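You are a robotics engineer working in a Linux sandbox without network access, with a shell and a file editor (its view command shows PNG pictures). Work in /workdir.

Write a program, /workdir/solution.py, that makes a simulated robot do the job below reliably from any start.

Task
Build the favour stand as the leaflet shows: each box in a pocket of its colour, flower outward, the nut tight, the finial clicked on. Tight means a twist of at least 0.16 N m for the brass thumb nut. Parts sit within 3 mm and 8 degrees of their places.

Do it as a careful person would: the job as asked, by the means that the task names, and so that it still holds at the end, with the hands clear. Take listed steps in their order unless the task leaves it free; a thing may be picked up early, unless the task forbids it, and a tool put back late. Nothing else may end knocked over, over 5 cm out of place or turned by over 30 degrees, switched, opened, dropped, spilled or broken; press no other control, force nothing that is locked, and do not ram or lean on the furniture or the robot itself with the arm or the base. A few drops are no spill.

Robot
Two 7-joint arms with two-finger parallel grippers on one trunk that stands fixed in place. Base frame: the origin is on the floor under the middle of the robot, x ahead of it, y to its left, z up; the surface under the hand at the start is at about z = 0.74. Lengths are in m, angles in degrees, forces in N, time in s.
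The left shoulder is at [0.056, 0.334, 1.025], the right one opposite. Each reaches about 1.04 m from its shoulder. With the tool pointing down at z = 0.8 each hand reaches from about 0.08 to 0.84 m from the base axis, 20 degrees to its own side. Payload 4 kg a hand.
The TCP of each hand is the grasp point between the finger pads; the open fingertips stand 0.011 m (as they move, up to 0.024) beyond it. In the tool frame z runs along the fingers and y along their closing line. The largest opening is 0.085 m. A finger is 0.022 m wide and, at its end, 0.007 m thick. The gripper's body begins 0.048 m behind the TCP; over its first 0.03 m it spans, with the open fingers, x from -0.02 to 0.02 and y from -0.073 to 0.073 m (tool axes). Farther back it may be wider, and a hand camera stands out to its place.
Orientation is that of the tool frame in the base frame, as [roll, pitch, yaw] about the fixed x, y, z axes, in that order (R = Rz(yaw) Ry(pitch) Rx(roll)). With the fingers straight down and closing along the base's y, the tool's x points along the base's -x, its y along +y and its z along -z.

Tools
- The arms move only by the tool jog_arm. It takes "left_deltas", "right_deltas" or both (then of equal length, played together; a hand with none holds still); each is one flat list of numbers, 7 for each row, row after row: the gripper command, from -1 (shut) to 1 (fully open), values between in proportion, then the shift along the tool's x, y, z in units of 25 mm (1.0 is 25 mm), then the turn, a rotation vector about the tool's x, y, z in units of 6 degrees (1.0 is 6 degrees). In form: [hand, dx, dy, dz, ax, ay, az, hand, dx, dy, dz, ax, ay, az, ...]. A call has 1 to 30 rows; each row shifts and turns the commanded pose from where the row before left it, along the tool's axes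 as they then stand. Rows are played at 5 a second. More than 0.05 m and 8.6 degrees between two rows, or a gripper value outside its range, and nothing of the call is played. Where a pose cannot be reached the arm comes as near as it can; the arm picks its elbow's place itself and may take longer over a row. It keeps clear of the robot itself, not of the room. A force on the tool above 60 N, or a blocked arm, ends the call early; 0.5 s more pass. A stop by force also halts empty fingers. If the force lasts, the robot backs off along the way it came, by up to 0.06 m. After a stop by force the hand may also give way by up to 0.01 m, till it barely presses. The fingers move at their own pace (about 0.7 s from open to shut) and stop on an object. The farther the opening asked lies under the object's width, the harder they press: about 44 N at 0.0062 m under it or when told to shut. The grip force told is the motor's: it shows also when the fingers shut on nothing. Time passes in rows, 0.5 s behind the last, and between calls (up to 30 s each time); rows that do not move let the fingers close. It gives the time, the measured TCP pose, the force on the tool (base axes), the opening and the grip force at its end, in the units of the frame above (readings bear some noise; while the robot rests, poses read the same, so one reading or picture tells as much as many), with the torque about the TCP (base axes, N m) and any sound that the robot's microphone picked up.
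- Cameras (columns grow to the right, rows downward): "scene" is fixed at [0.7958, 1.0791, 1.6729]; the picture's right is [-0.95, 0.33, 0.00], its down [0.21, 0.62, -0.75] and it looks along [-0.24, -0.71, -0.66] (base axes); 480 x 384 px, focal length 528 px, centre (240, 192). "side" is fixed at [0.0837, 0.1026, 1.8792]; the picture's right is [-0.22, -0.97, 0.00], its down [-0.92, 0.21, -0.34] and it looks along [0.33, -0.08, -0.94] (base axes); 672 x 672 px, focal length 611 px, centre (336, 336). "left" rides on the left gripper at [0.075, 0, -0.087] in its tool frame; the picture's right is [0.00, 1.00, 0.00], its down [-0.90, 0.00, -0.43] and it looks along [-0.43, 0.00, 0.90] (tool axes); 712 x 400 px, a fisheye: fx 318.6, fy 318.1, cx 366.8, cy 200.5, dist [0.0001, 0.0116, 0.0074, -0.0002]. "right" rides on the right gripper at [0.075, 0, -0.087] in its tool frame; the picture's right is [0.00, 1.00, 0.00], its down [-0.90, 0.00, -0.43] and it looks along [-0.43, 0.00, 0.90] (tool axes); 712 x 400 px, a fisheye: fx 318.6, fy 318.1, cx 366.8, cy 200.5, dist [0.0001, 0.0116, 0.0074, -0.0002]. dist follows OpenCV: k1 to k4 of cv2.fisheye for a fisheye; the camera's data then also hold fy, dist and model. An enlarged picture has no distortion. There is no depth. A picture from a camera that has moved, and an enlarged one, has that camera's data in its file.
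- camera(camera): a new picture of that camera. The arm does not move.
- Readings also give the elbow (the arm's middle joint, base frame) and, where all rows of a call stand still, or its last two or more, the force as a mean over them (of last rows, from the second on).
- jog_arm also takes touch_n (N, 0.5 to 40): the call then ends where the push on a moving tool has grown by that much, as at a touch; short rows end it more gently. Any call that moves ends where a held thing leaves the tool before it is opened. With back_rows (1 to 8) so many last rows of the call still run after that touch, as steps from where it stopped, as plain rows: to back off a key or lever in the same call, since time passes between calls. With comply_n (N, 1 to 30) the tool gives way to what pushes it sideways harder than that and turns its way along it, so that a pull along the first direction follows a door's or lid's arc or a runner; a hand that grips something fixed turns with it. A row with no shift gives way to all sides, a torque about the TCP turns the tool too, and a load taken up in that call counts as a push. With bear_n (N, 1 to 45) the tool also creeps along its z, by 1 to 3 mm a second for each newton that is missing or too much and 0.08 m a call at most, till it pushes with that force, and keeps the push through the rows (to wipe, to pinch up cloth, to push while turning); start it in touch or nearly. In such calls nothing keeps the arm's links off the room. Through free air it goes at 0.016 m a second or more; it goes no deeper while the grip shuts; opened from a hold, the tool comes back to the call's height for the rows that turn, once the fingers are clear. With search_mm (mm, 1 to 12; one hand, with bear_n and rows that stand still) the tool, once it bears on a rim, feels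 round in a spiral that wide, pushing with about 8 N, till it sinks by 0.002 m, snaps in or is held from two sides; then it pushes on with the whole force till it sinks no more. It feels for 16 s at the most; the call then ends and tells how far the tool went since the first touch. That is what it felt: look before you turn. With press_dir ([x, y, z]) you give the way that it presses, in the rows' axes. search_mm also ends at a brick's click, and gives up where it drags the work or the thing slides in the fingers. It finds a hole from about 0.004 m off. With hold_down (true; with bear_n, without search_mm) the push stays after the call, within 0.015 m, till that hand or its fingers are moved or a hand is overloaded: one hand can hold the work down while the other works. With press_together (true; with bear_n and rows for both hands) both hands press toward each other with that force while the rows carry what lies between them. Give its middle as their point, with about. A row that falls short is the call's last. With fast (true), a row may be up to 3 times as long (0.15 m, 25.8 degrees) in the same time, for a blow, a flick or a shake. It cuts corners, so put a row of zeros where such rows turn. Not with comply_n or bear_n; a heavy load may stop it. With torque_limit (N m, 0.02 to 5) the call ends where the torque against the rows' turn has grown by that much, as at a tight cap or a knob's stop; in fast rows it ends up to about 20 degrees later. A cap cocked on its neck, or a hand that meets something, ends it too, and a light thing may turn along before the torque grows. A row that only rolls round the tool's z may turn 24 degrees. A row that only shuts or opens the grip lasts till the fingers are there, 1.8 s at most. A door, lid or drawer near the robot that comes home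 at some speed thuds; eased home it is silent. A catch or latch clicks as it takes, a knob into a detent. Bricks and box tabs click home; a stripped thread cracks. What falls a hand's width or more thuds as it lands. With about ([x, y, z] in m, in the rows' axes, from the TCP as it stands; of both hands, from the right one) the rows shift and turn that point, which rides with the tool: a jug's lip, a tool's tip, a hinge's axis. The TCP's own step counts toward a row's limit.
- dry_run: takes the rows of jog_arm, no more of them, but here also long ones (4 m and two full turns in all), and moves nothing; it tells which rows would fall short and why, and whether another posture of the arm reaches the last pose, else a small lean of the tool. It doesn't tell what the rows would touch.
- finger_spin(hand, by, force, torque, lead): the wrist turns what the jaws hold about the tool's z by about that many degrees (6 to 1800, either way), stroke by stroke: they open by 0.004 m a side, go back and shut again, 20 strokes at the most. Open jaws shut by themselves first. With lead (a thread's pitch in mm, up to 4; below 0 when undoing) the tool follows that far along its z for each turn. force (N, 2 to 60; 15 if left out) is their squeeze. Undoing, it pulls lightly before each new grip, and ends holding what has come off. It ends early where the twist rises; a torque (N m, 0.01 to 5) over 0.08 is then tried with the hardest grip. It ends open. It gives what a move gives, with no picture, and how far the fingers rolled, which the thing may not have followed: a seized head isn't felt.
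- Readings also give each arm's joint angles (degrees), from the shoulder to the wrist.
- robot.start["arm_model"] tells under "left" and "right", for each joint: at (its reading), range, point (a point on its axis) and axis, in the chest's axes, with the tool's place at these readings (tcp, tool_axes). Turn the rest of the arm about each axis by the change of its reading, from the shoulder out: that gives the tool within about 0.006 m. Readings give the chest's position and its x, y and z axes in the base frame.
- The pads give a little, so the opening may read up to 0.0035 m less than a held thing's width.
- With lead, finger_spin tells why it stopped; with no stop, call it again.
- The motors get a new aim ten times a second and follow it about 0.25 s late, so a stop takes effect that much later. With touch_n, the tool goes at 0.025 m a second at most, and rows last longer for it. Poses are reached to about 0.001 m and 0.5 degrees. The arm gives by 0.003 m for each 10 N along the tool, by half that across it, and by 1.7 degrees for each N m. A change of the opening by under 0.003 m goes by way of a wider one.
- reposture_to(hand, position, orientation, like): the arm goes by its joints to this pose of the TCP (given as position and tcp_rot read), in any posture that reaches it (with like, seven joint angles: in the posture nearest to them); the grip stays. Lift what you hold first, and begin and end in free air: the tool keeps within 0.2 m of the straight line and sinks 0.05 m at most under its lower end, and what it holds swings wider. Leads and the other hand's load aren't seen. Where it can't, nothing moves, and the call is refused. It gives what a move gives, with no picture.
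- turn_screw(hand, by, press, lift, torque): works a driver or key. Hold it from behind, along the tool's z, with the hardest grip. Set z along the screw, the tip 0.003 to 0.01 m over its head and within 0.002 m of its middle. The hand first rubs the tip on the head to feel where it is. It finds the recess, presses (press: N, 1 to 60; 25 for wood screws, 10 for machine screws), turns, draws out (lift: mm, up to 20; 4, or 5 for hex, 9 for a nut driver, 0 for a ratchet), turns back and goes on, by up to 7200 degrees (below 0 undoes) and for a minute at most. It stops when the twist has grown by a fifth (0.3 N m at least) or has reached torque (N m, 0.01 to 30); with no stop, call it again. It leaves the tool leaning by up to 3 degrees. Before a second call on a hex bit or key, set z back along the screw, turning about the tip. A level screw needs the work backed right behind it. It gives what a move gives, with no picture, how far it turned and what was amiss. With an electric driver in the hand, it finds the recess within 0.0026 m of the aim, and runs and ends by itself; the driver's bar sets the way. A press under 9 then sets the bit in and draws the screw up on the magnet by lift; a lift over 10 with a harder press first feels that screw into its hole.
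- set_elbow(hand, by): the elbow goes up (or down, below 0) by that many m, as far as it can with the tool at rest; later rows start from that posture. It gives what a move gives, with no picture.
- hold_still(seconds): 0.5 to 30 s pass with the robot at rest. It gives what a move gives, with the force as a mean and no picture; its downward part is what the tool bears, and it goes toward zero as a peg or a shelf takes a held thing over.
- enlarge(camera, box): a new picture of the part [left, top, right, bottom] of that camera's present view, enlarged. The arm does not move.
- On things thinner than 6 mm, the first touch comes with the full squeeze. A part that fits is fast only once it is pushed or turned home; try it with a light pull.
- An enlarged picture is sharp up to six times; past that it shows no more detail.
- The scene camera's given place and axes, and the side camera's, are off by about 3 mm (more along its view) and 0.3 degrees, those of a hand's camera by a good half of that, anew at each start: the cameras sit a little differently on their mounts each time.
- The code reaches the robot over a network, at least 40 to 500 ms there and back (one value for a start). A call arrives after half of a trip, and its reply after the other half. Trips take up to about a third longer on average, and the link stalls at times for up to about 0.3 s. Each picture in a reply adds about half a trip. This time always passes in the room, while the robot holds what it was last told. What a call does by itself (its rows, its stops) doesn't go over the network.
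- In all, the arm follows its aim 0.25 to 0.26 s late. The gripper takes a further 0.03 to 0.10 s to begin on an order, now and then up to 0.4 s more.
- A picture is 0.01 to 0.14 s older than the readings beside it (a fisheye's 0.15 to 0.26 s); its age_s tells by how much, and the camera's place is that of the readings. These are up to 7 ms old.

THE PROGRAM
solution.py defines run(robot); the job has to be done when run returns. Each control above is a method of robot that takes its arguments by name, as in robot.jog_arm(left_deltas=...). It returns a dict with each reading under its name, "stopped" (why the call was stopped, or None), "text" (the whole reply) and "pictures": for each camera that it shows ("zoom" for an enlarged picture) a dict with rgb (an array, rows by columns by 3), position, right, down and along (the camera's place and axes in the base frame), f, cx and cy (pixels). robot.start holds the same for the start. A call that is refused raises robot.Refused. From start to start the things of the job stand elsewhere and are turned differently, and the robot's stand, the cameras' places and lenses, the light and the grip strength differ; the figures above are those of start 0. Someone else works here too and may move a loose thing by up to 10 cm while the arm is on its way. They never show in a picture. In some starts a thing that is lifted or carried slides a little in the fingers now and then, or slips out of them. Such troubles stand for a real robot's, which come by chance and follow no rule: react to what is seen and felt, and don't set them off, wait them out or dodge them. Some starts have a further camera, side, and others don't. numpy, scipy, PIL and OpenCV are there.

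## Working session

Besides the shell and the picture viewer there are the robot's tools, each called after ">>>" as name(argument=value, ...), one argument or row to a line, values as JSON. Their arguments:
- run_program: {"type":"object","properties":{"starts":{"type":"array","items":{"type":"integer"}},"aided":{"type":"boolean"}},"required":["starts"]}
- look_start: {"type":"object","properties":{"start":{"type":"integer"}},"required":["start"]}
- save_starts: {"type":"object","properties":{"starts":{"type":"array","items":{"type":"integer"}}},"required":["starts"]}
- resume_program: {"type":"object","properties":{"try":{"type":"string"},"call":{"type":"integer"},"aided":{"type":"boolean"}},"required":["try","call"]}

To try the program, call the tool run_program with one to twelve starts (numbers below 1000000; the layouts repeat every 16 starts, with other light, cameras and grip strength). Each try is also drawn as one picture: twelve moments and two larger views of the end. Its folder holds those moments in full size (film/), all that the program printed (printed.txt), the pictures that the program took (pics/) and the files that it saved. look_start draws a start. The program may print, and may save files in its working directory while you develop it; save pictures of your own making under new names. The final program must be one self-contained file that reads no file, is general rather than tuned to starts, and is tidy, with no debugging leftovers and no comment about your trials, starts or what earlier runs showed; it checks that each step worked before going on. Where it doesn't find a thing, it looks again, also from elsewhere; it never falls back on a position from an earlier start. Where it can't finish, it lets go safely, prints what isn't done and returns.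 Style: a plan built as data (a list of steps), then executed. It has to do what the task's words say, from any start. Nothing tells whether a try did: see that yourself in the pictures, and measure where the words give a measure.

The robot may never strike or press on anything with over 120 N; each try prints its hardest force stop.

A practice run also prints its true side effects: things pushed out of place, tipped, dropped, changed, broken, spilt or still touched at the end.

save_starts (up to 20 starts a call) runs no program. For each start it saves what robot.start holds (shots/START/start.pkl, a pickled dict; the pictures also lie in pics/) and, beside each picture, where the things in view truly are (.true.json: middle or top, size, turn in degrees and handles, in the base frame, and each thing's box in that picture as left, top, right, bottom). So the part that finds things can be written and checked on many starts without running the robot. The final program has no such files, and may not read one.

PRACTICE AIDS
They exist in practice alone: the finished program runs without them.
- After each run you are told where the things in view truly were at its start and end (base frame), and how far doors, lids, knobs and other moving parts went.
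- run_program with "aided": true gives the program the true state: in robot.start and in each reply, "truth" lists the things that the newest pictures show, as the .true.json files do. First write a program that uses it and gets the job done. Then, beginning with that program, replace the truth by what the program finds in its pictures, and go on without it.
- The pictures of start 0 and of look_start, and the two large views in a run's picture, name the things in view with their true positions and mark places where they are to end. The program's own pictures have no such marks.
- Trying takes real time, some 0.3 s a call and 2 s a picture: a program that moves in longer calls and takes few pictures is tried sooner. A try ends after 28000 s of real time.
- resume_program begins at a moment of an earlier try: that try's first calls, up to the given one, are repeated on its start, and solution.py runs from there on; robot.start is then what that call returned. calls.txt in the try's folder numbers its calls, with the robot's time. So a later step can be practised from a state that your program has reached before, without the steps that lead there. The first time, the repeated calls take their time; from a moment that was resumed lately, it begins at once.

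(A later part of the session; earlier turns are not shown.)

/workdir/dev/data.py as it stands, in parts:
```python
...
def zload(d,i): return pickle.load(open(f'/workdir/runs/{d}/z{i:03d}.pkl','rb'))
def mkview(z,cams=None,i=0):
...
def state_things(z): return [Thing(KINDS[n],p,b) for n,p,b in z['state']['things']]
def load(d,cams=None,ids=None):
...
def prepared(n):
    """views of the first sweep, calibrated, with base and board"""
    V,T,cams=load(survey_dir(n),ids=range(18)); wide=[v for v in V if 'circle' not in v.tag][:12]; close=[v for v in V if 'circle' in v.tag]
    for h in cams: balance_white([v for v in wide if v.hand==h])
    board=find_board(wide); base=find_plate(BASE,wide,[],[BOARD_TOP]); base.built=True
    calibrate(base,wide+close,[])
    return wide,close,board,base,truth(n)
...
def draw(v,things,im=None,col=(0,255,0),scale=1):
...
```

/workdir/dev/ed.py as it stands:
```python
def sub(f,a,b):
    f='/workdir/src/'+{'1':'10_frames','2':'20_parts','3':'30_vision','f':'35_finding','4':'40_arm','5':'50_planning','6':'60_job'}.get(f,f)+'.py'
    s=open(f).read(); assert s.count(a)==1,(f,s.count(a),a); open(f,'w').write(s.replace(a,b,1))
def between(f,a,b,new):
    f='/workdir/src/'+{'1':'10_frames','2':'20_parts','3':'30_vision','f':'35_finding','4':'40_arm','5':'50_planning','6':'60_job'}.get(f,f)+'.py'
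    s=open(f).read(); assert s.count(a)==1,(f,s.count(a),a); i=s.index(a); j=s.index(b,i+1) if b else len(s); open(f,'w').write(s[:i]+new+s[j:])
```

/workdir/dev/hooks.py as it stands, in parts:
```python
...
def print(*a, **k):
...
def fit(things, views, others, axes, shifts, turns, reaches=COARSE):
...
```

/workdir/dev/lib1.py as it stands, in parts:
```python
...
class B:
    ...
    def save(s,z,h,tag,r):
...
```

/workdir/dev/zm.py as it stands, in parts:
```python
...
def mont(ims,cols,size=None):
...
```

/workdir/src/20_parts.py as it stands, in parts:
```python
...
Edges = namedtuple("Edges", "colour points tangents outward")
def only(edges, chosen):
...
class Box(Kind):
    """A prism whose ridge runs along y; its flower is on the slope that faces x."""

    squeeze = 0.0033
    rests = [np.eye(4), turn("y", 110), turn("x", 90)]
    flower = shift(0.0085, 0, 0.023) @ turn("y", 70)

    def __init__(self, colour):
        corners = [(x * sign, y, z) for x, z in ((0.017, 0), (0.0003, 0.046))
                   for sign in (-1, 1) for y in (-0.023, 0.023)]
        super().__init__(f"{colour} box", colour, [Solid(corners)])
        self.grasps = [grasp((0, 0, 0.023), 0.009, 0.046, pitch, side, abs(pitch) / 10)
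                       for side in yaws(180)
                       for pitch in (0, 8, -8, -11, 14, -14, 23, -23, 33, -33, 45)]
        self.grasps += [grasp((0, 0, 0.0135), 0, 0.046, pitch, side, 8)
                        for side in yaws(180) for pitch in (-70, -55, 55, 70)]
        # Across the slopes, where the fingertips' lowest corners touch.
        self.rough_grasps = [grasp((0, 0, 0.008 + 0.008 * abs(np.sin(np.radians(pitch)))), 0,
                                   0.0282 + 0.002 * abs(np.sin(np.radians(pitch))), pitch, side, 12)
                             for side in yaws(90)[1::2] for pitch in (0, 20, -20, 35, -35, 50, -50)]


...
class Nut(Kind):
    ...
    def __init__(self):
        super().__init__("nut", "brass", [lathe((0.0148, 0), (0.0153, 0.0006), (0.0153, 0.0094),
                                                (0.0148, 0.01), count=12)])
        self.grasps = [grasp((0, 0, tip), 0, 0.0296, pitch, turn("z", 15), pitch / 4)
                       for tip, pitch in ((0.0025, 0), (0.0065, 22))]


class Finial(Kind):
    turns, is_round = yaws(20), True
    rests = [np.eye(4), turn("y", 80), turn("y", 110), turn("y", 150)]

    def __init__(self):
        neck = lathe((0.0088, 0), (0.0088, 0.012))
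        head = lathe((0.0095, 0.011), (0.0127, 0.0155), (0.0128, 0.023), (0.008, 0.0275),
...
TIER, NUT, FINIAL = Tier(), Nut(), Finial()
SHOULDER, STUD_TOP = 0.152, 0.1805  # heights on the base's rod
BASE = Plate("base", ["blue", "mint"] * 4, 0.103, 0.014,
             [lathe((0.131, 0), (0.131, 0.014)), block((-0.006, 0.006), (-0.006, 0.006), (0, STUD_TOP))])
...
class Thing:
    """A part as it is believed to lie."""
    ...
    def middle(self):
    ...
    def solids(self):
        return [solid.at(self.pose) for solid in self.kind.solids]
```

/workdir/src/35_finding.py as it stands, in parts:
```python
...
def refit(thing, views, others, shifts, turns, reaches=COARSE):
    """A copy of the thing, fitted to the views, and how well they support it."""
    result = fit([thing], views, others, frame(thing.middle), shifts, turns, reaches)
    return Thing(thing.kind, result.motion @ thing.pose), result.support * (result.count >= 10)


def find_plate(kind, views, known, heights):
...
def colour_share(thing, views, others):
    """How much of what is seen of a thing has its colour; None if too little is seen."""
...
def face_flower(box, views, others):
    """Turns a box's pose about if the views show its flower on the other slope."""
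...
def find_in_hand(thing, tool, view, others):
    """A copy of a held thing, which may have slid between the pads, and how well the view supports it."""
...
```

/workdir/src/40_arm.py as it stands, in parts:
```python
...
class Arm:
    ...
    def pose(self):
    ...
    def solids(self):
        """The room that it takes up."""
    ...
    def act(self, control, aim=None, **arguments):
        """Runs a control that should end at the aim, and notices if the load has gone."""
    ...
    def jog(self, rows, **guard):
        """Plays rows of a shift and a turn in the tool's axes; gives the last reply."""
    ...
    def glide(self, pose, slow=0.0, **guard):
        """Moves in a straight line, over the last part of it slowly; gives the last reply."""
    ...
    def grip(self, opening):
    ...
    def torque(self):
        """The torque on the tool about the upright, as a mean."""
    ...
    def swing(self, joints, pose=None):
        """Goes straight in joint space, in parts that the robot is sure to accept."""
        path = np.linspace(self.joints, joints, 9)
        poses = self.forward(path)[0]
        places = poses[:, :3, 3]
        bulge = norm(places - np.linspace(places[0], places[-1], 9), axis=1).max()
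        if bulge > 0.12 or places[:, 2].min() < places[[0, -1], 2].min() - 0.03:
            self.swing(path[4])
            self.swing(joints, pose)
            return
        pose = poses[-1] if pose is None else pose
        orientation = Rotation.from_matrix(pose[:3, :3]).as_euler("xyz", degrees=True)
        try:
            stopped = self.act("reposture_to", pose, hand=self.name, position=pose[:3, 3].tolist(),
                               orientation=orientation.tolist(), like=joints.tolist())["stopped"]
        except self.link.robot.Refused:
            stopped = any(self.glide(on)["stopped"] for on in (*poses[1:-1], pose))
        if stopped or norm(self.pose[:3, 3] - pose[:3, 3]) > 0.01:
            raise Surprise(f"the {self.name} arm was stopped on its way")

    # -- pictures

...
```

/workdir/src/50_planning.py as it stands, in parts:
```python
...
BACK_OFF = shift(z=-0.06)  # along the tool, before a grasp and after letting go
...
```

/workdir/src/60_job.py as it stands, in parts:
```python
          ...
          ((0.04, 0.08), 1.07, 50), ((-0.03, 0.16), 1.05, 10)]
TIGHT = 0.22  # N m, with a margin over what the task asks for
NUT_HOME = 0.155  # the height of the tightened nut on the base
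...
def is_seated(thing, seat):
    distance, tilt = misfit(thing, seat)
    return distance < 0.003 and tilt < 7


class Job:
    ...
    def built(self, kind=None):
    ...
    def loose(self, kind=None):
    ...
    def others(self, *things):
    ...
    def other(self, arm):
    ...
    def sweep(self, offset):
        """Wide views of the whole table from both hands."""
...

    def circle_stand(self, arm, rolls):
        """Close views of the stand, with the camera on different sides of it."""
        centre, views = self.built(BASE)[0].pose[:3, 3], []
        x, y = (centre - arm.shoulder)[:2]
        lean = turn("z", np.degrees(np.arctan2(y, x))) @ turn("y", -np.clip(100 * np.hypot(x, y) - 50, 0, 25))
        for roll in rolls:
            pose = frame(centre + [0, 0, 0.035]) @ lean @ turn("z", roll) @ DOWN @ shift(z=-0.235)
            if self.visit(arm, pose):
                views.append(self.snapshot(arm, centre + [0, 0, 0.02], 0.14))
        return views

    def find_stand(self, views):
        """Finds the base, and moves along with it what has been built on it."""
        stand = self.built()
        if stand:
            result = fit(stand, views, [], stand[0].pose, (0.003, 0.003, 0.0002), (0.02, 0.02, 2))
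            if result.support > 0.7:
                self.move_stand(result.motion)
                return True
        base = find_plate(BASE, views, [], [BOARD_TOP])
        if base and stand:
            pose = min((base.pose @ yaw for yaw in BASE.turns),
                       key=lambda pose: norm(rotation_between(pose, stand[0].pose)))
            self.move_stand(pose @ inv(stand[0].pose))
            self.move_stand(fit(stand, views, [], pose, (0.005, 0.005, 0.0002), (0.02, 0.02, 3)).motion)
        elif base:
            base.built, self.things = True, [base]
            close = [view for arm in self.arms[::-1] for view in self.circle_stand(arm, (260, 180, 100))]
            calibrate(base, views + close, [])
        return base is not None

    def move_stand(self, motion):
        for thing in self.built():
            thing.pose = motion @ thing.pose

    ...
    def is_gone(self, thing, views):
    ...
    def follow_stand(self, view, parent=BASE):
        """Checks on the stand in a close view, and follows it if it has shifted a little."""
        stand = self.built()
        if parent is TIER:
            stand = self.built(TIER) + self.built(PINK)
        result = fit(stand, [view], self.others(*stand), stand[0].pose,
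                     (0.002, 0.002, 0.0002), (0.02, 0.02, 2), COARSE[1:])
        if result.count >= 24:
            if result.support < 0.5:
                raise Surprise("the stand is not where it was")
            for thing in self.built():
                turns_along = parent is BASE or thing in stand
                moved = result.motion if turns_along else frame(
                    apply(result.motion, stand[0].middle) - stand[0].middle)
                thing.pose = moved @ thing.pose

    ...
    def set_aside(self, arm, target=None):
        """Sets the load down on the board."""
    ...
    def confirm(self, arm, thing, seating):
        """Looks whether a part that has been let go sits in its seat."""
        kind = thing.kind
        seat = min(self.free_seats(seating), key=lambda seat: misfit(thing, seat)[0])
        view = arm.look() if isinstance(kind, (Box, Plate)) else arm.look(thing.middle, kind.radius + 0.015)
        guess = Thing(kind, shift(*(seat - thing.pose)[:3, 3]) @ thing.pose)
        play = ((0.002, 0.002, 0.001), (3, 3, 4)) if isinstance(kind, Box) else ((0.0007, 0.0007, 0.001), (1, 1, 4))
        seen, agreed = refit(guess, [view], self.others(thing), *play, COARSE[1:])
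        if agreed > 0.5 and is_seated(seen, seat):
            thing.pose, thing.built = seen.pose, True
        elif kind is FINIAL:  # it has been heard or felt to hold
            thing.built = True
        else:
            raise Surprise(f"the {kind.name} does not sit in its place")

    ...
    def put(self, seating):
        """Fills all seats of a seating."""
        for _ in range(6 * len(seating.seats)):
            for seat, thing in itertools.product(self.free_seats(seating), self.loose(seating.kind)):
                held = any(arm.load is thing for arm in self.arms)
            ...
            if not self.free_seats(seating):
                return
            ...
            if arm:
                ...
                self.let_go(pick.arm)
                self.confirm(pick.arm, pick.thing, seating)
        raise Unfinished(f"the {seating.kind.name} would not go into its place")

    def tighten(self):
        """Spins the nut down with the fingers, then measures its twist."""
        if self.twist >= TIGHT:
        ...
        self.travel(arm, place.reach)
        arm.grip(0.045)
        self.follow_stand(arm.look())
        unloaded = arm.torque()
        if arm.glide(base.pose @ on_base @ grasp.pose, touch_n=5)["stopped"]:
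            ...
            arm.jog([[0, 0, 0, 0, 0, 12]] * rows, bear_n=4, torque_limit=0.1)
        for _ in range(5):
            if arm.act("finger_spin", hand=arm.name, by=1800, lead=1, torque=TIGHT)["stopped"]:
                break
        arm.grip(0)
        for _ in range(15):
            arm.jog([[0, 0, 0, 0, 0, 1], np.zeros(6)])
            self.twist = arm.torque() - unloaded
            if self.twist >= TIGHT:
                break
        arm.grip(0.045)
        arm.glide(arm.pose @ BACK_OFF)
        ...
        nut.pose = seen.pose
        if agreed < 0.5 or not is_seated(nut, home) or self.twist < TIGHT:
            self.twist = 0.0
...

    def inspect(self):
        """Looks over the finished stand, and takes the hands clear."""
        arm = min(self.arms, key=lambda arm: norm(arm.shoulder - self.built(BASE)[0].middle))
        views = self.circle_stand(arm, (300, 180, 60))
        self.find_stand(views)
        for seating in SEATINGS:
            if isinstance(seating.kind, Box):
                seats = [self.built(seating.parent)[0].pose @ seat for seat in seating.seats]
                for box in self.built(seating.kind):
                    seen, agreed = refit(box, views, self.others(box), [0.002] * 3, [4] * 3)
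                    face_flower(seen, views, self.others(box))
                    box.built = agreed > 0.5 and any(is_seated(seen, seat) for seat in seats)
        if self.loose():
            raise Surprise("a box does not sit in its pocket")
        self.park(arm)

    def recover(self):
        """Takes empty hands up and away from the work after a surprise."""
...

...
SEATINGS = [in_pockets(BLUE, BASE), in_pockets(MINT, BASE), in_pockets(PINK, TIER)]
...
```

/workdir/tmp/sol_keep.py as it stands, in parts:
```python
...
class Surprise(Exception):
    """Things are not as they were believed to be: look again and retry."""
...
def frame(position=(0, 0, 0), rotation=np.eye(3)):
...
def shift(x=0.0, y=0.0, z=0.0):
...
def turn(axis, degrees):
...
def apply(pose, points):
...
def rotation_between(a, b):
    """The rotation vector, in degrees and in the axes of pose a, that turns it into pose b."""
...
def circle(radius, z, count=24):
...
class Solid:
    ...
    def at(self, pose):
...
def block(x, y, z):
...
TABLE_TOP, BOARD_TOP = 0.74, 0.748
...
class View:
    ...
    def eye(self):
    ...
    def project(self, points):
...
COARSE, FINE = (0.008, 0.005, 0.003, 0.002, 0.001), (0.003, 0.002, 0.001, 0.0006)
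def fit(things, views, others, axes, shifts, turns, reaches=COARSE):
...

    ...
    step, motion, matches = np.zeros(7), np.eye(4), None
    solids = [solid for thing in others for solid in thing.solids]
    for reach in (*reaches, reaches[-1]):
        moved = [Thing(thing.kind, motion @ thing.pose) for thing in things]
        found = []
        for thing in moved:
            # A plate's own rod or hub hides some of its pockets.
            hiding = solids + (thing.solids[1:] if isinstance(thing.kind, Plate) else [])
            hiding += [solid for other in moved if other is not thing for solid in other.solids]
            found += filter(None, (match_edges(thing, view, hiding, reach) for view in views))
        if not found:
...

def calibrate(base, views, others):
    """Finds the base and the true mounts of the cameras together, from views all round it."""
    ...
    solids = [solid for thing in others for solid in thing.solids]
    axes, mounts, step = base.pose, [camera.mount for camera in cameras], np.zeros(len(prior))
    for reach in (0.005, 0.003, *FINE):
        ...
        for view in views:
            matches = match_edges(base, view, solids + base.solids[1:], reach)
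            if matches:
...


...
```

```bash
cd /workdir; cat > tmp/n9.py <<'E'
from data import *
from zm import mont
from PIL import Image
ims=[]
d=sys.argv[1]
for i in map(int,sys.argv[2:]):
    z=zload(d,i); T=state_things(z); v=mkview(z); ld=z['state']['arms'][z['hand']]['load']
    im=v.picture['rgb'].copy()
    if ld is not None:
        g,s=find_in_hand(T[ld],z['tcp'],v,[o for o in T if o is not T[ld]]); im=draw(v,[T[ld]],im,(255,0,0)); im=draw(v,[g],im)
        print(i,'belief',T[ld].pose[:3,3].round(4),'fit',g.pose[:3,3].round(4),s)
    b=T[0].pose; print(i,z['tag'],'base',b[:3,3].round(4),'tcp',z['tcp'][:3,3].round(4),'eye',v.eye.round(3))
    pts=np.vstack([circle(0.003,SHOULDER,12),circle(0.002,STUD_TOP,12),[(x,y,SHOULDER) for x in (-.006,.006) for y in (-.006,.006)],circle(0.016,0.155,30)])
    for p in v.project(apply(b,pts)): cv2.circle(im,tuple(p.round().astype(int)),2,(0,0,255),-1)
    ims.append(im)
print({h:(a['mount'][:3,3].round(4),rotation_between(np.eye(4),a['mount']).round(2)) for h,a in z['state']['arms'].items()})
Image.fromarray(mont(ims,3,620)).save('tmp/m.png')
E
dev/py tmp/n9.py 017_start1 205 206 208 222 224 225
```

```text
205 belief [ 0.413  -0.061   0.9497] fit [ 0.4127 -0.0618  0.951 ] 0.9427863397695473
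205 put/seat_load base [ 0.4135 -0.0609  0.7488] tcp [ 0.4121 -0.0607  0.9754] eye [ 0.341 -0.042  1.064]
206 put/confirm base [ 0.4135 -0.0609  0.7488] tcp [ 0.4199 -0.063   0.9939] eye [ 0.353 -0.046  1.086]
208 tighten base [ 0.4137 -0.061   0.7488] tcp [ 0.4127 -0.0595  0.9911] eye [ 0.485 -0.068  1.081]
222 put/pick_up base [ 0.4134 -0.0619  0.7489] tcp [ 0.2666 -0.2963  0.8379] eye [ 0.233 -0.302  0.948]
224 belief [ 0.4142 -0.0617  0.9491] fit [ 0.4121 -0.0614  0.9508] 1.0
224 put/seat_load base [ 0.4144 -0.0614  0.7489] tcp [ 0.4196 -0.0665  0.9824] eye [ 0.392 -0.045  1.093]
225 put/confirm base [ 0.4144 -0.0614  0.7489] tcp [ 0.4341 -0.0789  1.0121] eye [ 0.403 -0.053  1.121]
{'left': (array([ 0.0001, -0.0003,  0.0017]), array([ 0.22, -0.23, -0.26])), 'right': (array([-0.0002,  0.0027, -0.0015]), array([ 0.14, -0.03, -0.13]))}
```

View /workdir/tmp/m.png

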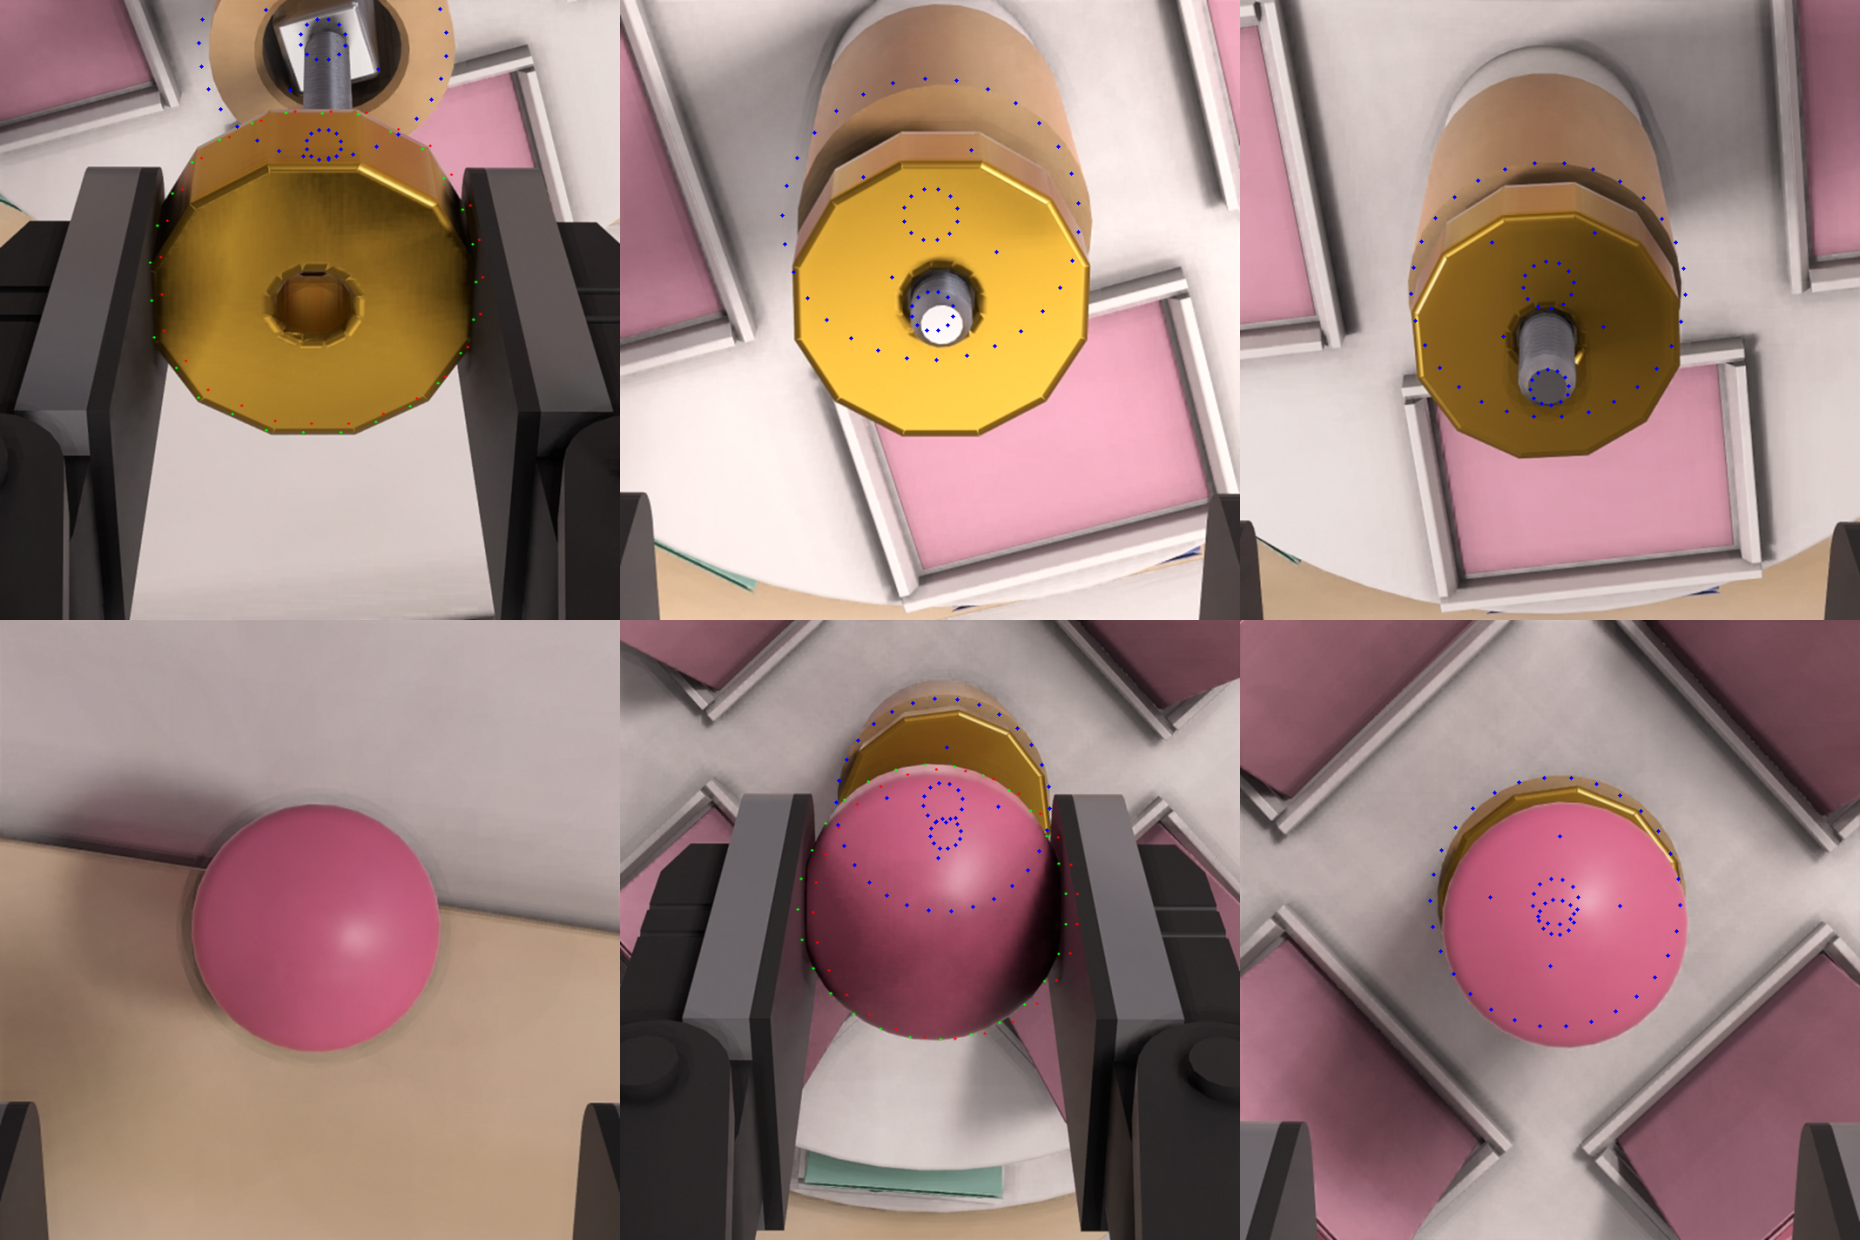

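```bash
cd /workdir; W=200 dev/lg 017_start1 853 876 v | cut -c1-200; W=260 dev/lg 017_start1 904 927 v; dev/py dev/zm.py runs/017_start1 2 712 226 227 228 210
```

```text
854 . 359 jog_ r 1 [0.2184,-0.3681,0.7759] [-61,51,13,139,-50,48,-141] F [-0.2,0.3,-0.4] Tz -0.04 w 0.046 9.2 
855 . 360 jog_ r 4 [0.2168,-0.3692,0.8367] [-57,38,19,140,-41,57,-151] F [0.1,0.1,0.8] Tz 0.02 w 0.046 8.6 
855 PICK_UP True pink box[0.2197,-0.3602,0.8285]t14.4y-5
855 REFUSED reposture_to it found no way there; nothing moved
858 . 361 jog_ r 10 [0.2463,-0.3699,0.8369] [-58,36,5,137,-39,53,-121] F [0.2,-0.1,0.4] Tz 0.01 w 0.046 9.0 
860 . 362 jog_ r 10 [0.2781,-0.3613,0.8398] [-60,35,-7,134,-37,49,-91] F [1.0,0.1,0.2] Tz 0.01 w 0.046 8.9 
863 . 363 jog_ r 10 [0.3122,-0.3454,0.8468] [-62,35,-22,131,-32,44,-63] F [0.4,1.2,0.1] Tz 0.01 w 0.046 9.3 
866 . 364 jog_ r 10 [0.3457,-0.3183,0.8577] [-64,38,-37,128,-25,40,-36] F [0.2,0.5,0.1] Tz 0.03 w 0.046 8.7 
868 . 365 jog_ r 10 [0.3759,-0.2823,0.8746] [-64,41,-51,125,-16,37,-12] F [0.3,-1.3,0.1] Tz 0.03 w 0.046 8.5 
871 . 366 jog_ r 10 [0.3981,-0.2378,0.8928] [-61,46,-63,122,-2,35,9] F [-0.1,0.3,0.2] Tz 0.03 w 0.046 9.3 
873 . 367 jog_ r 10 [0.4112,-0.183,0.9149] [-57,52,-74,120,11,34,31] F [0.3,0.3,0.7] Tz -0.01 w 0.046 8.5 
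876 . 368 jog_ r 10 [0.4166,-0.1239,0.9403] [-49,58,-84,117,26,36,52] F [-1.1,-0.6,0.0] Tz 0.02 w 0.046 9.0 
876 fit upper tier 4 [219] d [1.42,-0.37,-0.02] [0.0,-0.0,-0.1] sup 0.91 43
876 hand pink box 219 [-1.0,-0.4,0.1] [0.5,1.5,-0.2] sup 1.0
904 . 385 repo r [0.4196,-0.0665,0.9824] [0.8,-0.1,-0.3] 0 [22,28,0,85,-20,77,123] F [1.2,0.4,-0.4] Tz -0.01 w 0.0257 29.3 
904 fit base 17 [223] d [1.0,0.5,0.03] [0.0,-0.0,0.3] sup 0.65 117
904 hand finial 224 [0.9,-1.2,-1.3] [0.1,3.9,-0.9] sup 1.0
905 . 388 jog_ r 2 [0.4198,-0.0643,0.9816] [25,26,0,86,-17,74,119] F [0.3,0.6,0.1] Tz 0.06 w 0.0257 29.7 
907 . 389 jog_ r 10 {'touch_n': 4} [0.4202,-0.0651,0.9633] [25,27,0,88,-17,72,120] F [-0.8,1.2,0.1] Tz -0.01 w 0.0257 29.4 stopped in row 5 (right hand): the force on the tool changed by as much as was asked; the 
910 . 390 jog_ r 4 {'bear_n': 12,'search_mm': 3} [0.4197,-0.0643,0.9537] [24,28,0,89,-18,70,121] F [-0.3,0.8,0.0] Tz 0.02 w 0.0257 29.5 stopped in row 4 (right hand): it sank and bears again,or is held from two sides; the com {'the right tool went since the fi
910 LOWER True err [-0.89,1.02,0.77]
910 SEAT_LOAD True
911 . 391 jog_ r 1 [0.4196,-0.0644,0.9536] [24,28,0,89,-18,70,121] F [-0.7,0.0,-0.3] Tz 0.02 w 0.0372 0.0 
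912 . 392 jog_ r 4 [0.4341,-0.0789,1.0121] [21,26,0,81,-17,80,120] F [0.2,-0.1,-0.6] Tz 0.01 w 0.0372 0.1 
912 fit finial 1 [225] d [0.17,1.04,1.29] [0.1,0.4,-0.8] sup 1.0 28
912 CONFIRM finial[0.4147,-0.0605,0.9374]t1.3y49 misfit [1.5,1.3]
914 . 394 repo r [0.4148,-0.0617,1.0192] [0.4,-0.3,0.3] 2 [35,20,-2,86,1,73,119] F [0.5,-0.2,0.0] Tz 0.0 w 0.0372 0.0 
921 . 396 repo r [0.4146,-0.0616,1.0188] [0.2,-0.2,-0.1] 0 [36,20,0,86,0,73,0] F [0.2,0.3,-0.1] Tz 0.01 w 0.0372 0.0 
```

View /workdir/tmp/m.png

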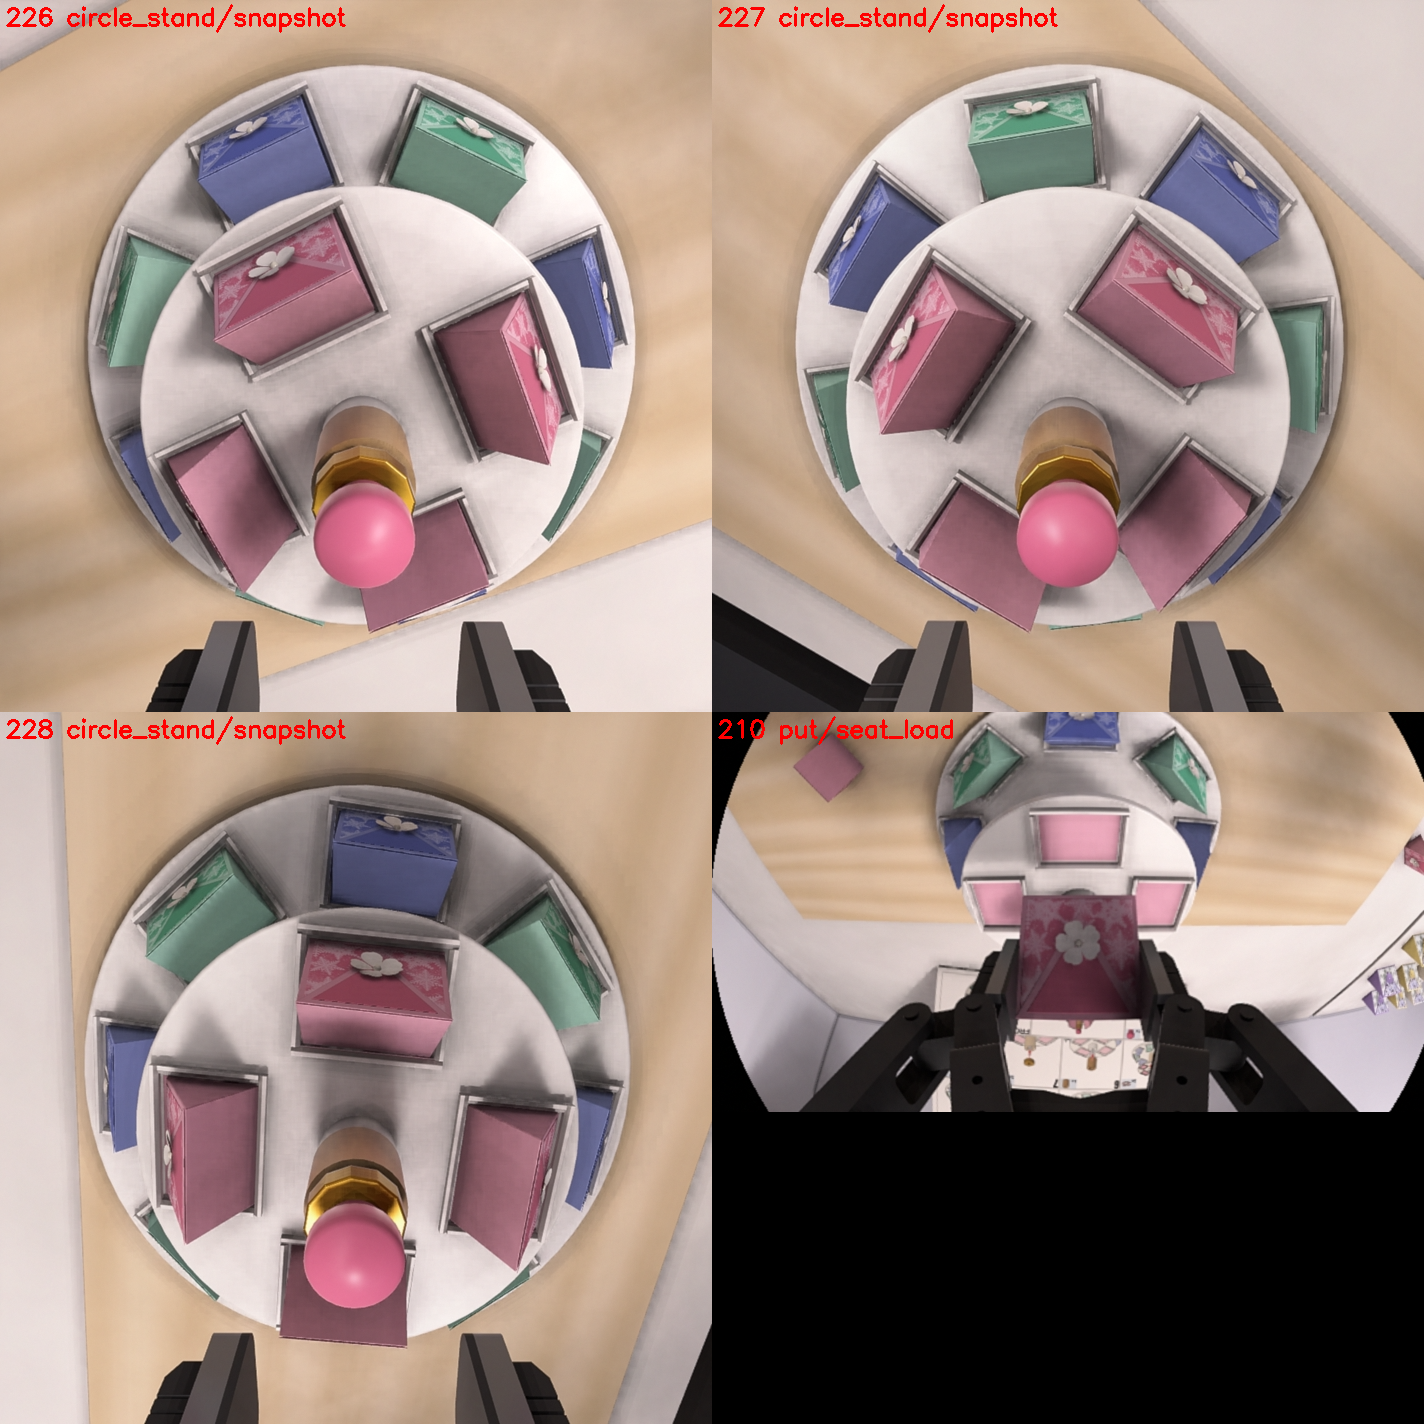

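```bash
cd /workdir; cat > tmp/t1.py <<'E'
from data import *
for d in sys.argv[1:]:
    last=None
    for f in sorted(glob.glob(f'runs/{d}/z*.pkl'))[:90]:
        z=pickle.load(open(f,'rb')); tr={t['name']:t for t in z['truth'] or []}
        if 'upper tier' in tr and 'favour stand base' in tr and z['state']:
            t,b=tr['upper tier'],tr['favour stand base']; T=state_things(z); me=[x for x in T if x.kind is TIER]
            s=(t['yaw'],t['tilt'],t['centre'],b['yaw'],b['centre'])
            if s!=last and me: print(d,f[-7:-4],z['tag'],s,'est yaw',[round((np.degrees(np.arctan2(x.pose[1,0],x.pose[0,0]))+45)%90-45,1) for x in (me[0],T[0])])
            last=s
E
dev/py tmp/t1.py 015_start0 015_start1 015_start3 017_start1; T=$(grep "CHOOSE.*tier" runs/015_start1/log.txt | head -1 | cut -d' ' -f1); W=170 dev/lg 015_start1 $((T+14)) $((T+40)) v
```

```text
015_start0 066 put/seat_load (-91.0, 0, [0.601, -0.021, 0.962], 88.0, [0.602, -0.021, 0.838]) est yaw [np.float64(-1.4), np.float64(-1.5)]
015_start0 067 put/seat_load (-92.0, 0, [0.601, -0.02, 0.962], 88.0, [0.602, -0.021, 0.838]) est yaw [np.float64(-1.4), np.float64(-1.5)]
015_start0 068 put/confirm (-92.0, 0, [0.602, -0.02, 0.85], 88.0, [0.602, -0.021, 0.838]) est yaw [np.float64(-1.5), np.float64(-1.5)]
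015_start0 073 put/confirm (-93.0, 0, [0.602, -0.02, 0.85], 88.0, [0.602, -0.021, 0.838]) est yaw [np.float64(-2.3), np.float64(-1.5)]
015_start1 052 put/seat_load (0.0, 0, [0.413, -0.059, 0.961], -90.0, [0.415, -0.06, 0.838]) est yaw [np.float64(-0.6), np.float64(-0.5)]
015_start1 053 put/seat_load (0.0, 0, [0.413, -0.06, 0.961], -90.0, [0.415, -0.06, 0.838]) est yaw [np.float64(-0.6), np.float64(-0.5)]
015_start1 054 put/confirm (1.0, 0, [0.415, -0.06, 0.85], -90.0, [0.415, -0.06, 0.838]) est yaw [np.float64(-0.3), np.float64(-0.5)]
015_start3 052 put/seat_load (1.0, 0, [0.516, -0.059, 0.963], -90.0, [0.515, -0.06, 0.838]) est yaw [np.float64(0.3), np.float64(0.1)]
015_start3 053 put/seat_load (0.0, 0, [0.516, -0.059, 0.963], -90.0, [0.515, -0.06, 0.838]) est yaw [np.float64(0.3), np.float64(0.1)]
015_start3 054 put/confirm (0.0, 0, [0.516, -0.059, 0.85], -90.0, [0.515, -0.06, 0.838]) est yaw [np.float64(0.0), np.float64(0.1)]
017_start1 202 put/pick_up (1.0, 0, [0.415, -0.06, 0.85], -90.0, [0.415, -0.06, 0.838]) est yaw [np.float64(1.1), np.float64(-0.6)]
017_start1 217 put/confirm (1.0, 0, [0.414, -0.06, 0.85], -90.0, [0.415, -0.06, 0.838]) est yaw [np.float64(1.1), np.float64(-0.6)]
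017_start1 220 put/confirm (2.0, 0, [0.414, -0.06, 0.85], -90.0, [0.415, -0.06, 0.838]) est yaw [np.float64(1.0), np.float64(-0.6)]
457 . 230 repo r [0.4222,-0.0686,0.9835] [-0.0,0.6,-0.5] 1 [13,33,-1,84,-31,84,129] F [0.0,0.4,-0.5] Tz 0.01 w 0.0298 28.0 
457 fit base 10 [52] d [0.0,0.0,-0.0] [0.0,0.0,-0.0] sup 0.0 0
457 fit upper tier 1 [53] d [-0.5,-0.55,0.65] [0.6,0.5,-0.2] sup 1.0 33
458 . 233 jog_ r 2 [0.4221,-0.0696,0.9838] [13,33,-1,84,-31,83,129] F [-0.5,0.0,-1.7] Tz 0.0 w 0.0298 28.4 
460 . 234 jog_ r 4 {'touch_n': 5} [0.4226,-0.0677,0.9422] [13,36,-1,88,-32,77,132] F [-0.8,-0.9,-1.6] Tz 0.0 w 0.0298 28.4 
461 . 235 jog_ r 2 {'touch_n': 5} [0.423,-0.0692,0.9404] [13,36,-1,88,-31,77,132] F [-0.1,0.4,-1.7] Tz -0.01 w 0.0298 28.4 
462 . 236 jog_ r 2 {'touch_n': 5} [0.4218,-0.0695,0.9423] [12,36,-1,88,-32,77,132] F [0.0,-0.4,-1.4] Tz -0.04 w 0.0298 28.1 
463 . 237 jog_ r 2 {'touch_n': 5} [0.4226,-0.0682,0.9415] [12,36,-1,88,-32,77,132] F [-0.4,-0.3,-1.3] Tz -0.01 w 0.0298 28.5 
463 ALIGN True err [0.13,0.77,0.13] [0.0,-0.2,0.1]
465 . 238 jog_ r 7 {'touch_n': 4} [0.4231,-0.0689,0.9301] [13,37,-1,88,-31,76,133] F [0.7,-0.3,-0.9] Tz -0.01 w 0.0298 28.1 
468 . 239 jog_ r 10 {'touch_n': 4} [0.4233,-0.0695,0.8812] [13,41,-1,91,-32,70,137] F [3.5,1.0,-3.1] Tz 0.01 w 0.0298 28.7 stopped in row 6 (right hand): the force on the
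468 LOWER True err [0.86,-0.85,7.75]
468 SEAT_LOAD True
469 . 240 jog_ r 1 [0.4215,-0.0693,0.8817] [13,41,-1,91,-32,71,137] F [0.1,0.6,1.5] Tz -0.01 w 0.0413 0.0 
471 . 241 jog_ r 5 [0.4476,-0.0957,0.9289] [10,39,-1,84,-30,80,134] F [0.4,-0.5,0.6] Tz 0.01 w 0.0413 0.0 
471 fit upper tier 1 [54] d [0.65,0.54,-0.09] [0.3,0.1,1.5] sup 1.0 49
471 CONFIRM upper tier[0.4149,-0.0605,0.8507]t0.0y1 misfit 0.9 1.6
471 CHOOSE right short collar[0.2162,-0.4569,0.7636]t14.8y88 grasp 0 cost 4.9 open 0.048 -> [0.414,-0.061,0.864] True
476 . 243 repo r [0.2463,-0.458,0.836] [0.3,0.4,0.0] 0 [-57,40,-49,122,35,64,160] F [0.5,0.0,0.2] Tz -0.02 w 0.0413 0.1 
476 . 244 jog_ r 1 [0.2463,-0.458,0.836] [-57,40,-49,122,35,64,160] F [-0.4,-0.6,-0.4] Tz 0.01 w 0.0485 0.1 
476 fit short collar 1 [56] d [1.21,-0.55,0.17] [-0.4,-0.8,-0.7] sup 0.91 48
476 fit short collar 1 [56] d [-0.68,1.13,0.0] [-0.0,-0.0,0.2] sup 0.22 48
478 . 247 jog_ r 2 [0.2374,-0.4581,0.8191] [-57,41,-48,124,38,60,158] F [0.0,-0.2,0.0] Tz 0.0 w 0.0485 0.2 
480 . 248 jog_ r 4 {'touch_n': 5} [0.221,-0.4571,0.7826] [-55,45,-43,129,44,53,153] F [-0.1,0.9,-0.4] Tz 0.0 w 0.0485 0.1 
481 . 249 jog_ r 1 [0.2211,-0.4571,0.7826] [-55,45,-43,129,44,53,153] F [0.7,0.0,0.2] Tz 0.01 w 0.0311 10.6 
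```

```bash
cd /workdir; cat > tmp/ed2.py <<'E'
from ed import *
sub('2','''        return [solid.at(self.pose) for solid in self.kind.solids]
''','''        return [solid.at(self.pose) for solid in self.kind.solids]

    @property
    def screen(self):
        """What hides some of its own edges: a plate's rod or hub, or the lip of a box's pocket."""
        if isinstance(self.kind, Plate):
            return self.solids[1:]
        return [Box.lip.at(self.pose)] if self.built and isinstance(self.kind, Box) else []
''')
sub('2','''    flower = shift(0.0085, 0, 0.023) @ turn("y", 70)
''','''    flower = shift(0.0085, 0, 0.023) @ turn("y", 70)
    lip = block((-0.0195, 0.0195), (-0.0255, 0.0255), (0, 0.0035))
''')
sub('2','''                       for tip, pitch in ((0.0025, 0), (0.0065, 22))]
''','''                       for tip, pitch in ((0.0025, 0), (0.0065, 22))]

    def edges(self, eye):
        """Its sides mirror what is round them, so the edge of the end face is used as well."""
        outward = apply(turn("z", 15), circle(1, 0, 12))
        face = Edges("brass", 0.0145 * outward + [0, 0, self.height * (eye[2] > 0)],
                     np.cross([0, 0, 1], outward), outward)
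        return super().edges(eye) + [only(face, outward @ eye > 0.025)]
''')
sub('3','''    solids = [solid for thing in others for solid in thing.solids]
    for reach in (*reaches, reaches[-1]):
        moved = [Thing(thing.kind, motion @ thing.pose) for thing in things]
        found = []
        for thing in moved:
            # A plate's own rod or hub hides some of its pockets.
            hiding = solids + (thing.solids[1:] if isinstance(thing.kind, Plate) else [])
            hiding += [solid for other in moved if other is not thing for solid in other.solids]
            found +=''','''    solids = [solid for thing in others for solid in thing.solids]
    for reach in (*reaches, reaches[-1]):
        moved = [Thing(thing.kind, motion @ thing.pose, thing.built) for thing in things]
        bodies = [(thing, solid) for thing in moved for solid in thing.solids]
        screens = [solid for thing in moved for solid in thing.screen]
        found = []
        for thing in moved:
            hiding = solids + screens + [solid for other, solid in bodies if other is not thing]
            found +=''')
sub('3','solids + base.solids[1:], reach)','solids + base.screen, reach)')
sub('f','''    return Thing(thing.kind, result.motion @ thing.pose), result.support * (result.count >= 10)''',
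'''    return Thing(thing.kind, result.motion @ thing.pose, thing.built), result.support * (result.count >= 10)''')
# stand fits
between('6','    def find_stand','    def move_stand','''    def fit_stand(self, parts, views, play, reaches=COARSE):
        """Fits parts of the stand as one body that slides on the board."""
        return fit(parts, views, [thing for thing in self.built() if thing not in parts], parts[0].pose,
                   (play, play, 1e-5), (0.001, 0.001, 1000 * play), reaches)

    def find_stand(self, views):
        """Finds the base, and moves along with it what has been built on it."""
        stand = self.built()
        if stand:
            result = self.fit_stand(stand, views, 0.003)
            if result.support > 0.65:
                self.move_stand(result.motion)
                return True
        base = find_plate(BASE, views, [], [BOARD_TOP])
        if base and stand:
            pose = min((base.pose @ yaw for yaw in BASE.turns),
                       key=lambda pose: norm(rotation_between(pose, stand[0].pose)))
            pose[2, 3] = stand[0].pose[2, 3]
            self.move_stand(pose @ inv(stand[0].pose))
            self.move_stand(self.fit_stand(stand, views, 0.005).motion)
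        elif base:
            base.built, self.things = True, [base]
            calibrate(base, views + [view for arm in self.arms[::-1] for view in self.circle_stand(arm)])
        return base is not None

''')
sub('3','''def calibrate(base, views, others):''','''def calibrate(base, views):''')
sub('3','''    solids = [solid for thing in others for solid in thing.solids]
    axes, mounts''','''    axes, mounts''')
sub('3','solids + base.screen, reach)','base.screen, reach)')
sub('6','def circle_stand(self, arm, rolls):','def circle_stand(self, arm):')
sub('6','for roll in rolls:','for roll in (260, 180, 100):')
sub('6','''        result = fit(stand, [view], self.others(*stand), stand[0].pose,
                     (0.002, 0.002, 0.0002), (0.02, 0.02, 2), COARSE[1:])
''','''        result = self.fit_stand(stand, [view], 0.002, COARSE[1:])
''')
sub('6','''        return fit(parts, views, [thing for thing in self.built() if thing not in parts], parts[0].pose,
                   (play, play, 1e-5), (0.001, 0.001, 1000 * play), reaches)''','''        return fit(parts, views, self.others(*parts), parts[0].pose,
                   (play, play, 1e-5), (0.001, 0.001, 1000 * play), reaches)''')
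sub('6','''    return distance < 0.003 and tilt < 7''','''    return distance < (0.005 if thing.kind.is_round else 0.003) and tilt < 7  # the rod centres round parts''')
sub('6','''        guess = Thing(kind, shift(*(seat - thing.pose)[:3, 3]) @ thing.pose)''','''        guess = Thing(kind, shift(*(seat - thing.pose)[:3, 3]) @ thing.pose, built=True)''')
sub('6','''                self.confirm(pick.arm, pick.thing, seating)
''','''                self.confirm(pick.arm, pick.thing, seating)
            else:
                self.set_aside(pick.arm)
                raise Surprise(f"the {seating.kind.name} did not go in")
''')
between('6','''        for _ in range(5):
            if arm.act("finger_spin"''','''        arm.grip(0.045)
        arm.glide(arm.pose @ BACK_OFF)
        home''','''        for _ in range(5):
            if arm.act("finger_spin", hand=arm.name, by=1800, lead=1, torque=TIGHT)["stopped"]:
                break
        arm.grip(0)
        for _ in range(4):
            arm.jog([[0, 0, 0, 0, 0, 0.15]] * 30, torque_limit=max(TIGHT + 0.03 - self.twist, 0.08))
            self.twist = arm.torque() - unloaded
            if self.twist >= TIGHT:
                break
''')
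sub('6','''        if agreed < 0.5 or not is_seated(nut, home) or self.twist < TIGHT:''','''        if agreed < 0.5 or abs(nut.middle[2] - NUT.middle[2] - home[2, 3]) > 0.003 or self.twist < TIGHT:''')
between('6','    def inspect','    def recover','''    def inspect(self):
        """Looks over the finished stand from all sides; this leaves the hands parked."""
        views = self.sweep((0, 0))
        self.find_stand(views)
        for seating in SEATINGS:
            seats = [self.built(seating.parent)[0].pose @ seat for seat in seating.seats]
            for box in self.built(seating.kind):
                seen, agreed = refit(box, views, self.others(box), [0.002] * 3, [4] * 3)
                face_flower(seen, views, self.others(box))
                box.built = agreed > 0.5 and any(is_seated(seen, seat) for seat in seats)
        for thing in self.built(FINIAL):
            thing.built = not self.is_gone(thing, views)
        if self.loose():
            raise Surprise(f"a {self.loose()[0].kind.name} does not sit in its place")

''')
sub('4','''        except self.link.robot.Refused:
            stopped =''','''        except self.link.robot.Refused:
            if abs(joints - self.joints).max() > 40:
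                self.swing(path[4])
                self.swing(joints, pose)
                return
            stopped =''')
sub('6','TIGHT = 0.22 ','TIGHT = 0.21 ')
E
dev/py tmp/ed2.py; sed -i 's/calibrate(base,wide+close,\[\])/calibrate(base,wide+close)/' dev/data.py; cat > tmp/i1.py <<'E'
from data import *
d='017_start1'
z=zload(d,229); T=state_things(z)
for t in T: t.built=True
V=[mkview(zload(d,i)) for i in range(229,241)]
r=fit(T,V,[],T[0].pose,(.003,.003,1e-5),(.001,.001,3)); print(r.support,r.count,r.motion@T[0].pose[:,3],T[0].pose[:3,3])
for t in T: t.pose=r.motion@t.pose
for t in T[1:]:
    o=[x for x in T if x is not t]
    r=fit([t],V,o,frame(t.middle),[.002]*3,[4]*3); s=Thing(t.kind,r.motion@t.pose)
    print(t.kind.name,round(r.support,2),r.count,((s.middle-t.middle)*1e3).round(1),s.middle.round(4),face_flower(s,V,o) if isinstance(t.kind,Box) else '', colour_share(t,V,o))
for i,zz in ((206,0.161),(208,0.155)):
    z=zload(d,i); T=state_things(z); nut=[t for t in T if t.kind is NUT][0]; v=mkview(z)
    for dz in (-0.003,0,0.003,0.006):
        g=Thing(NUT,T[0].pose@shift(z=zz+dz))
        s,a=refit(g,[v],[t for t in T if t is not nut],(.0005,.0005,.004),(1,1,8)); print(i,dz,(apply(inv(T[0].pose),s.pose[:3,3])*1e3).round(1),round(a,2))
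for i in (204,207,223):
    z=zload(d,i); T=state_things(z); B=[t for t in T if t.built]; r=fit(B,[mkview(z)],[t for t in T if not t.built],T[0].pose,(.002,.002,1e-5),(.001,.001,2),COARSE[1:]); print(i,round(r.support,2),r.count,(r.motion@T[0].pose)[:3,3].round(4))
E
dev/py tmp/i1.py; dev/py tmp/n6.py Nut 017_start1 015_start0 015_start3
```

```text
0.7852893003882782 1353 [ 0.4139 -0.0613  0.7489  1.    ] [ 0.4144 -0.0614  0.7489]
t1 205 nut d1.6 t3.5 s0.92 0.4s : 3.3/1.0/39/0.91 0.6/0.7/2/0.92 0.1/-0.2/0/0.90 1.2/-0.5/20/0.87 0.2/0.2/1/0.91 0.1/0.1/1/0.92
t0 077 nut d2.3 t1.6 s0.92 0.0s : 1.5/-1.8/5/0.89 0.0/0.0/0/0.92 0.7/0.9/2/0.92 0.0/0.0/0/0.91 0.6/-0.4/15/0.65 0.0/0.0/0/0.92
t0 079 nut d1.0 t7.2 s0.92 0.0s : 0.3/0.4/1/0.88 0.2/0.3/1/0.89 0.4/0.6/1/0.86 0.3/0.5/1/0.86 0.4/0.7/1/0.88 0.3/0.5/1/0.87
t0 081 nut d0.5 t6.6 s0.93 0.0s : 0.4/0.7/2/0.89 1.8/-1.3/23/0.86 0.0/0.1/0/0.92 0.4/0.6/1/0.89 0.3/0.5/1/0.89 0.3/0.6/1/0.89
t3 065 nut d1.9 t5.4 s0.90 0.0s : 1.0/1.8/18/0.71 2.1/2.4/5/0.93 2.1/2.4/5/0.94 2.0/2.4/5/0.94 1.9/2.2/5/0.93 1.7/2.0/4/0.93
t3 067 nut d2.2 t2.4 s0.88 0.0s : 1.1/1.0/25/0.86 1.2/1.9/4/0.89 1.0/1.5/3/0.88 1.6/-1.0/12/0.80 0.6/0.9/1/0.87 1.8/2.9/5/0.92
t3 069 nut d1.8 t1.9 s0.88 0.0s : 0.4/0.6/1/0.86 1.3/0.5/23/0.89 0.4/0.6/1/0.87 1.4/2.2/4/0.89 1.4/2.3/4/0.90 0.5/0.8/1/0.87Traceback (most recent call last):
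  File "/workdir/tmp/i1.py", line 11, in <module>
    print(t.kind.name,round(r.support,2),r.count,((s.middle-t.middle)*1e3).round(1),s.middle.round(4),face_flower(s,V,o) if isinstance(t.kind,Box) else '', colour_share(t,V,o))
                                                                                                                                                            ~~~~~~~~~~~~^^^^^^^
  File "/workdir/src/35_finding.py", line 149, in colour_share
    shares += list(sample(view.mask(thing.kind.colour), view.project(points)[None])[0])
                          ~~~~~~~~~^^^^^^^^^^^^^^^^^^^
  File "/workdir/src/30_vision.py", line 66, in mask
    self.masks[colour] = COLOURS[colour](self.tone[..., 1], red, blue).astype(np.float32)
                         ~~~~~~~^^^^^^^^
KeyError: 'white'
```

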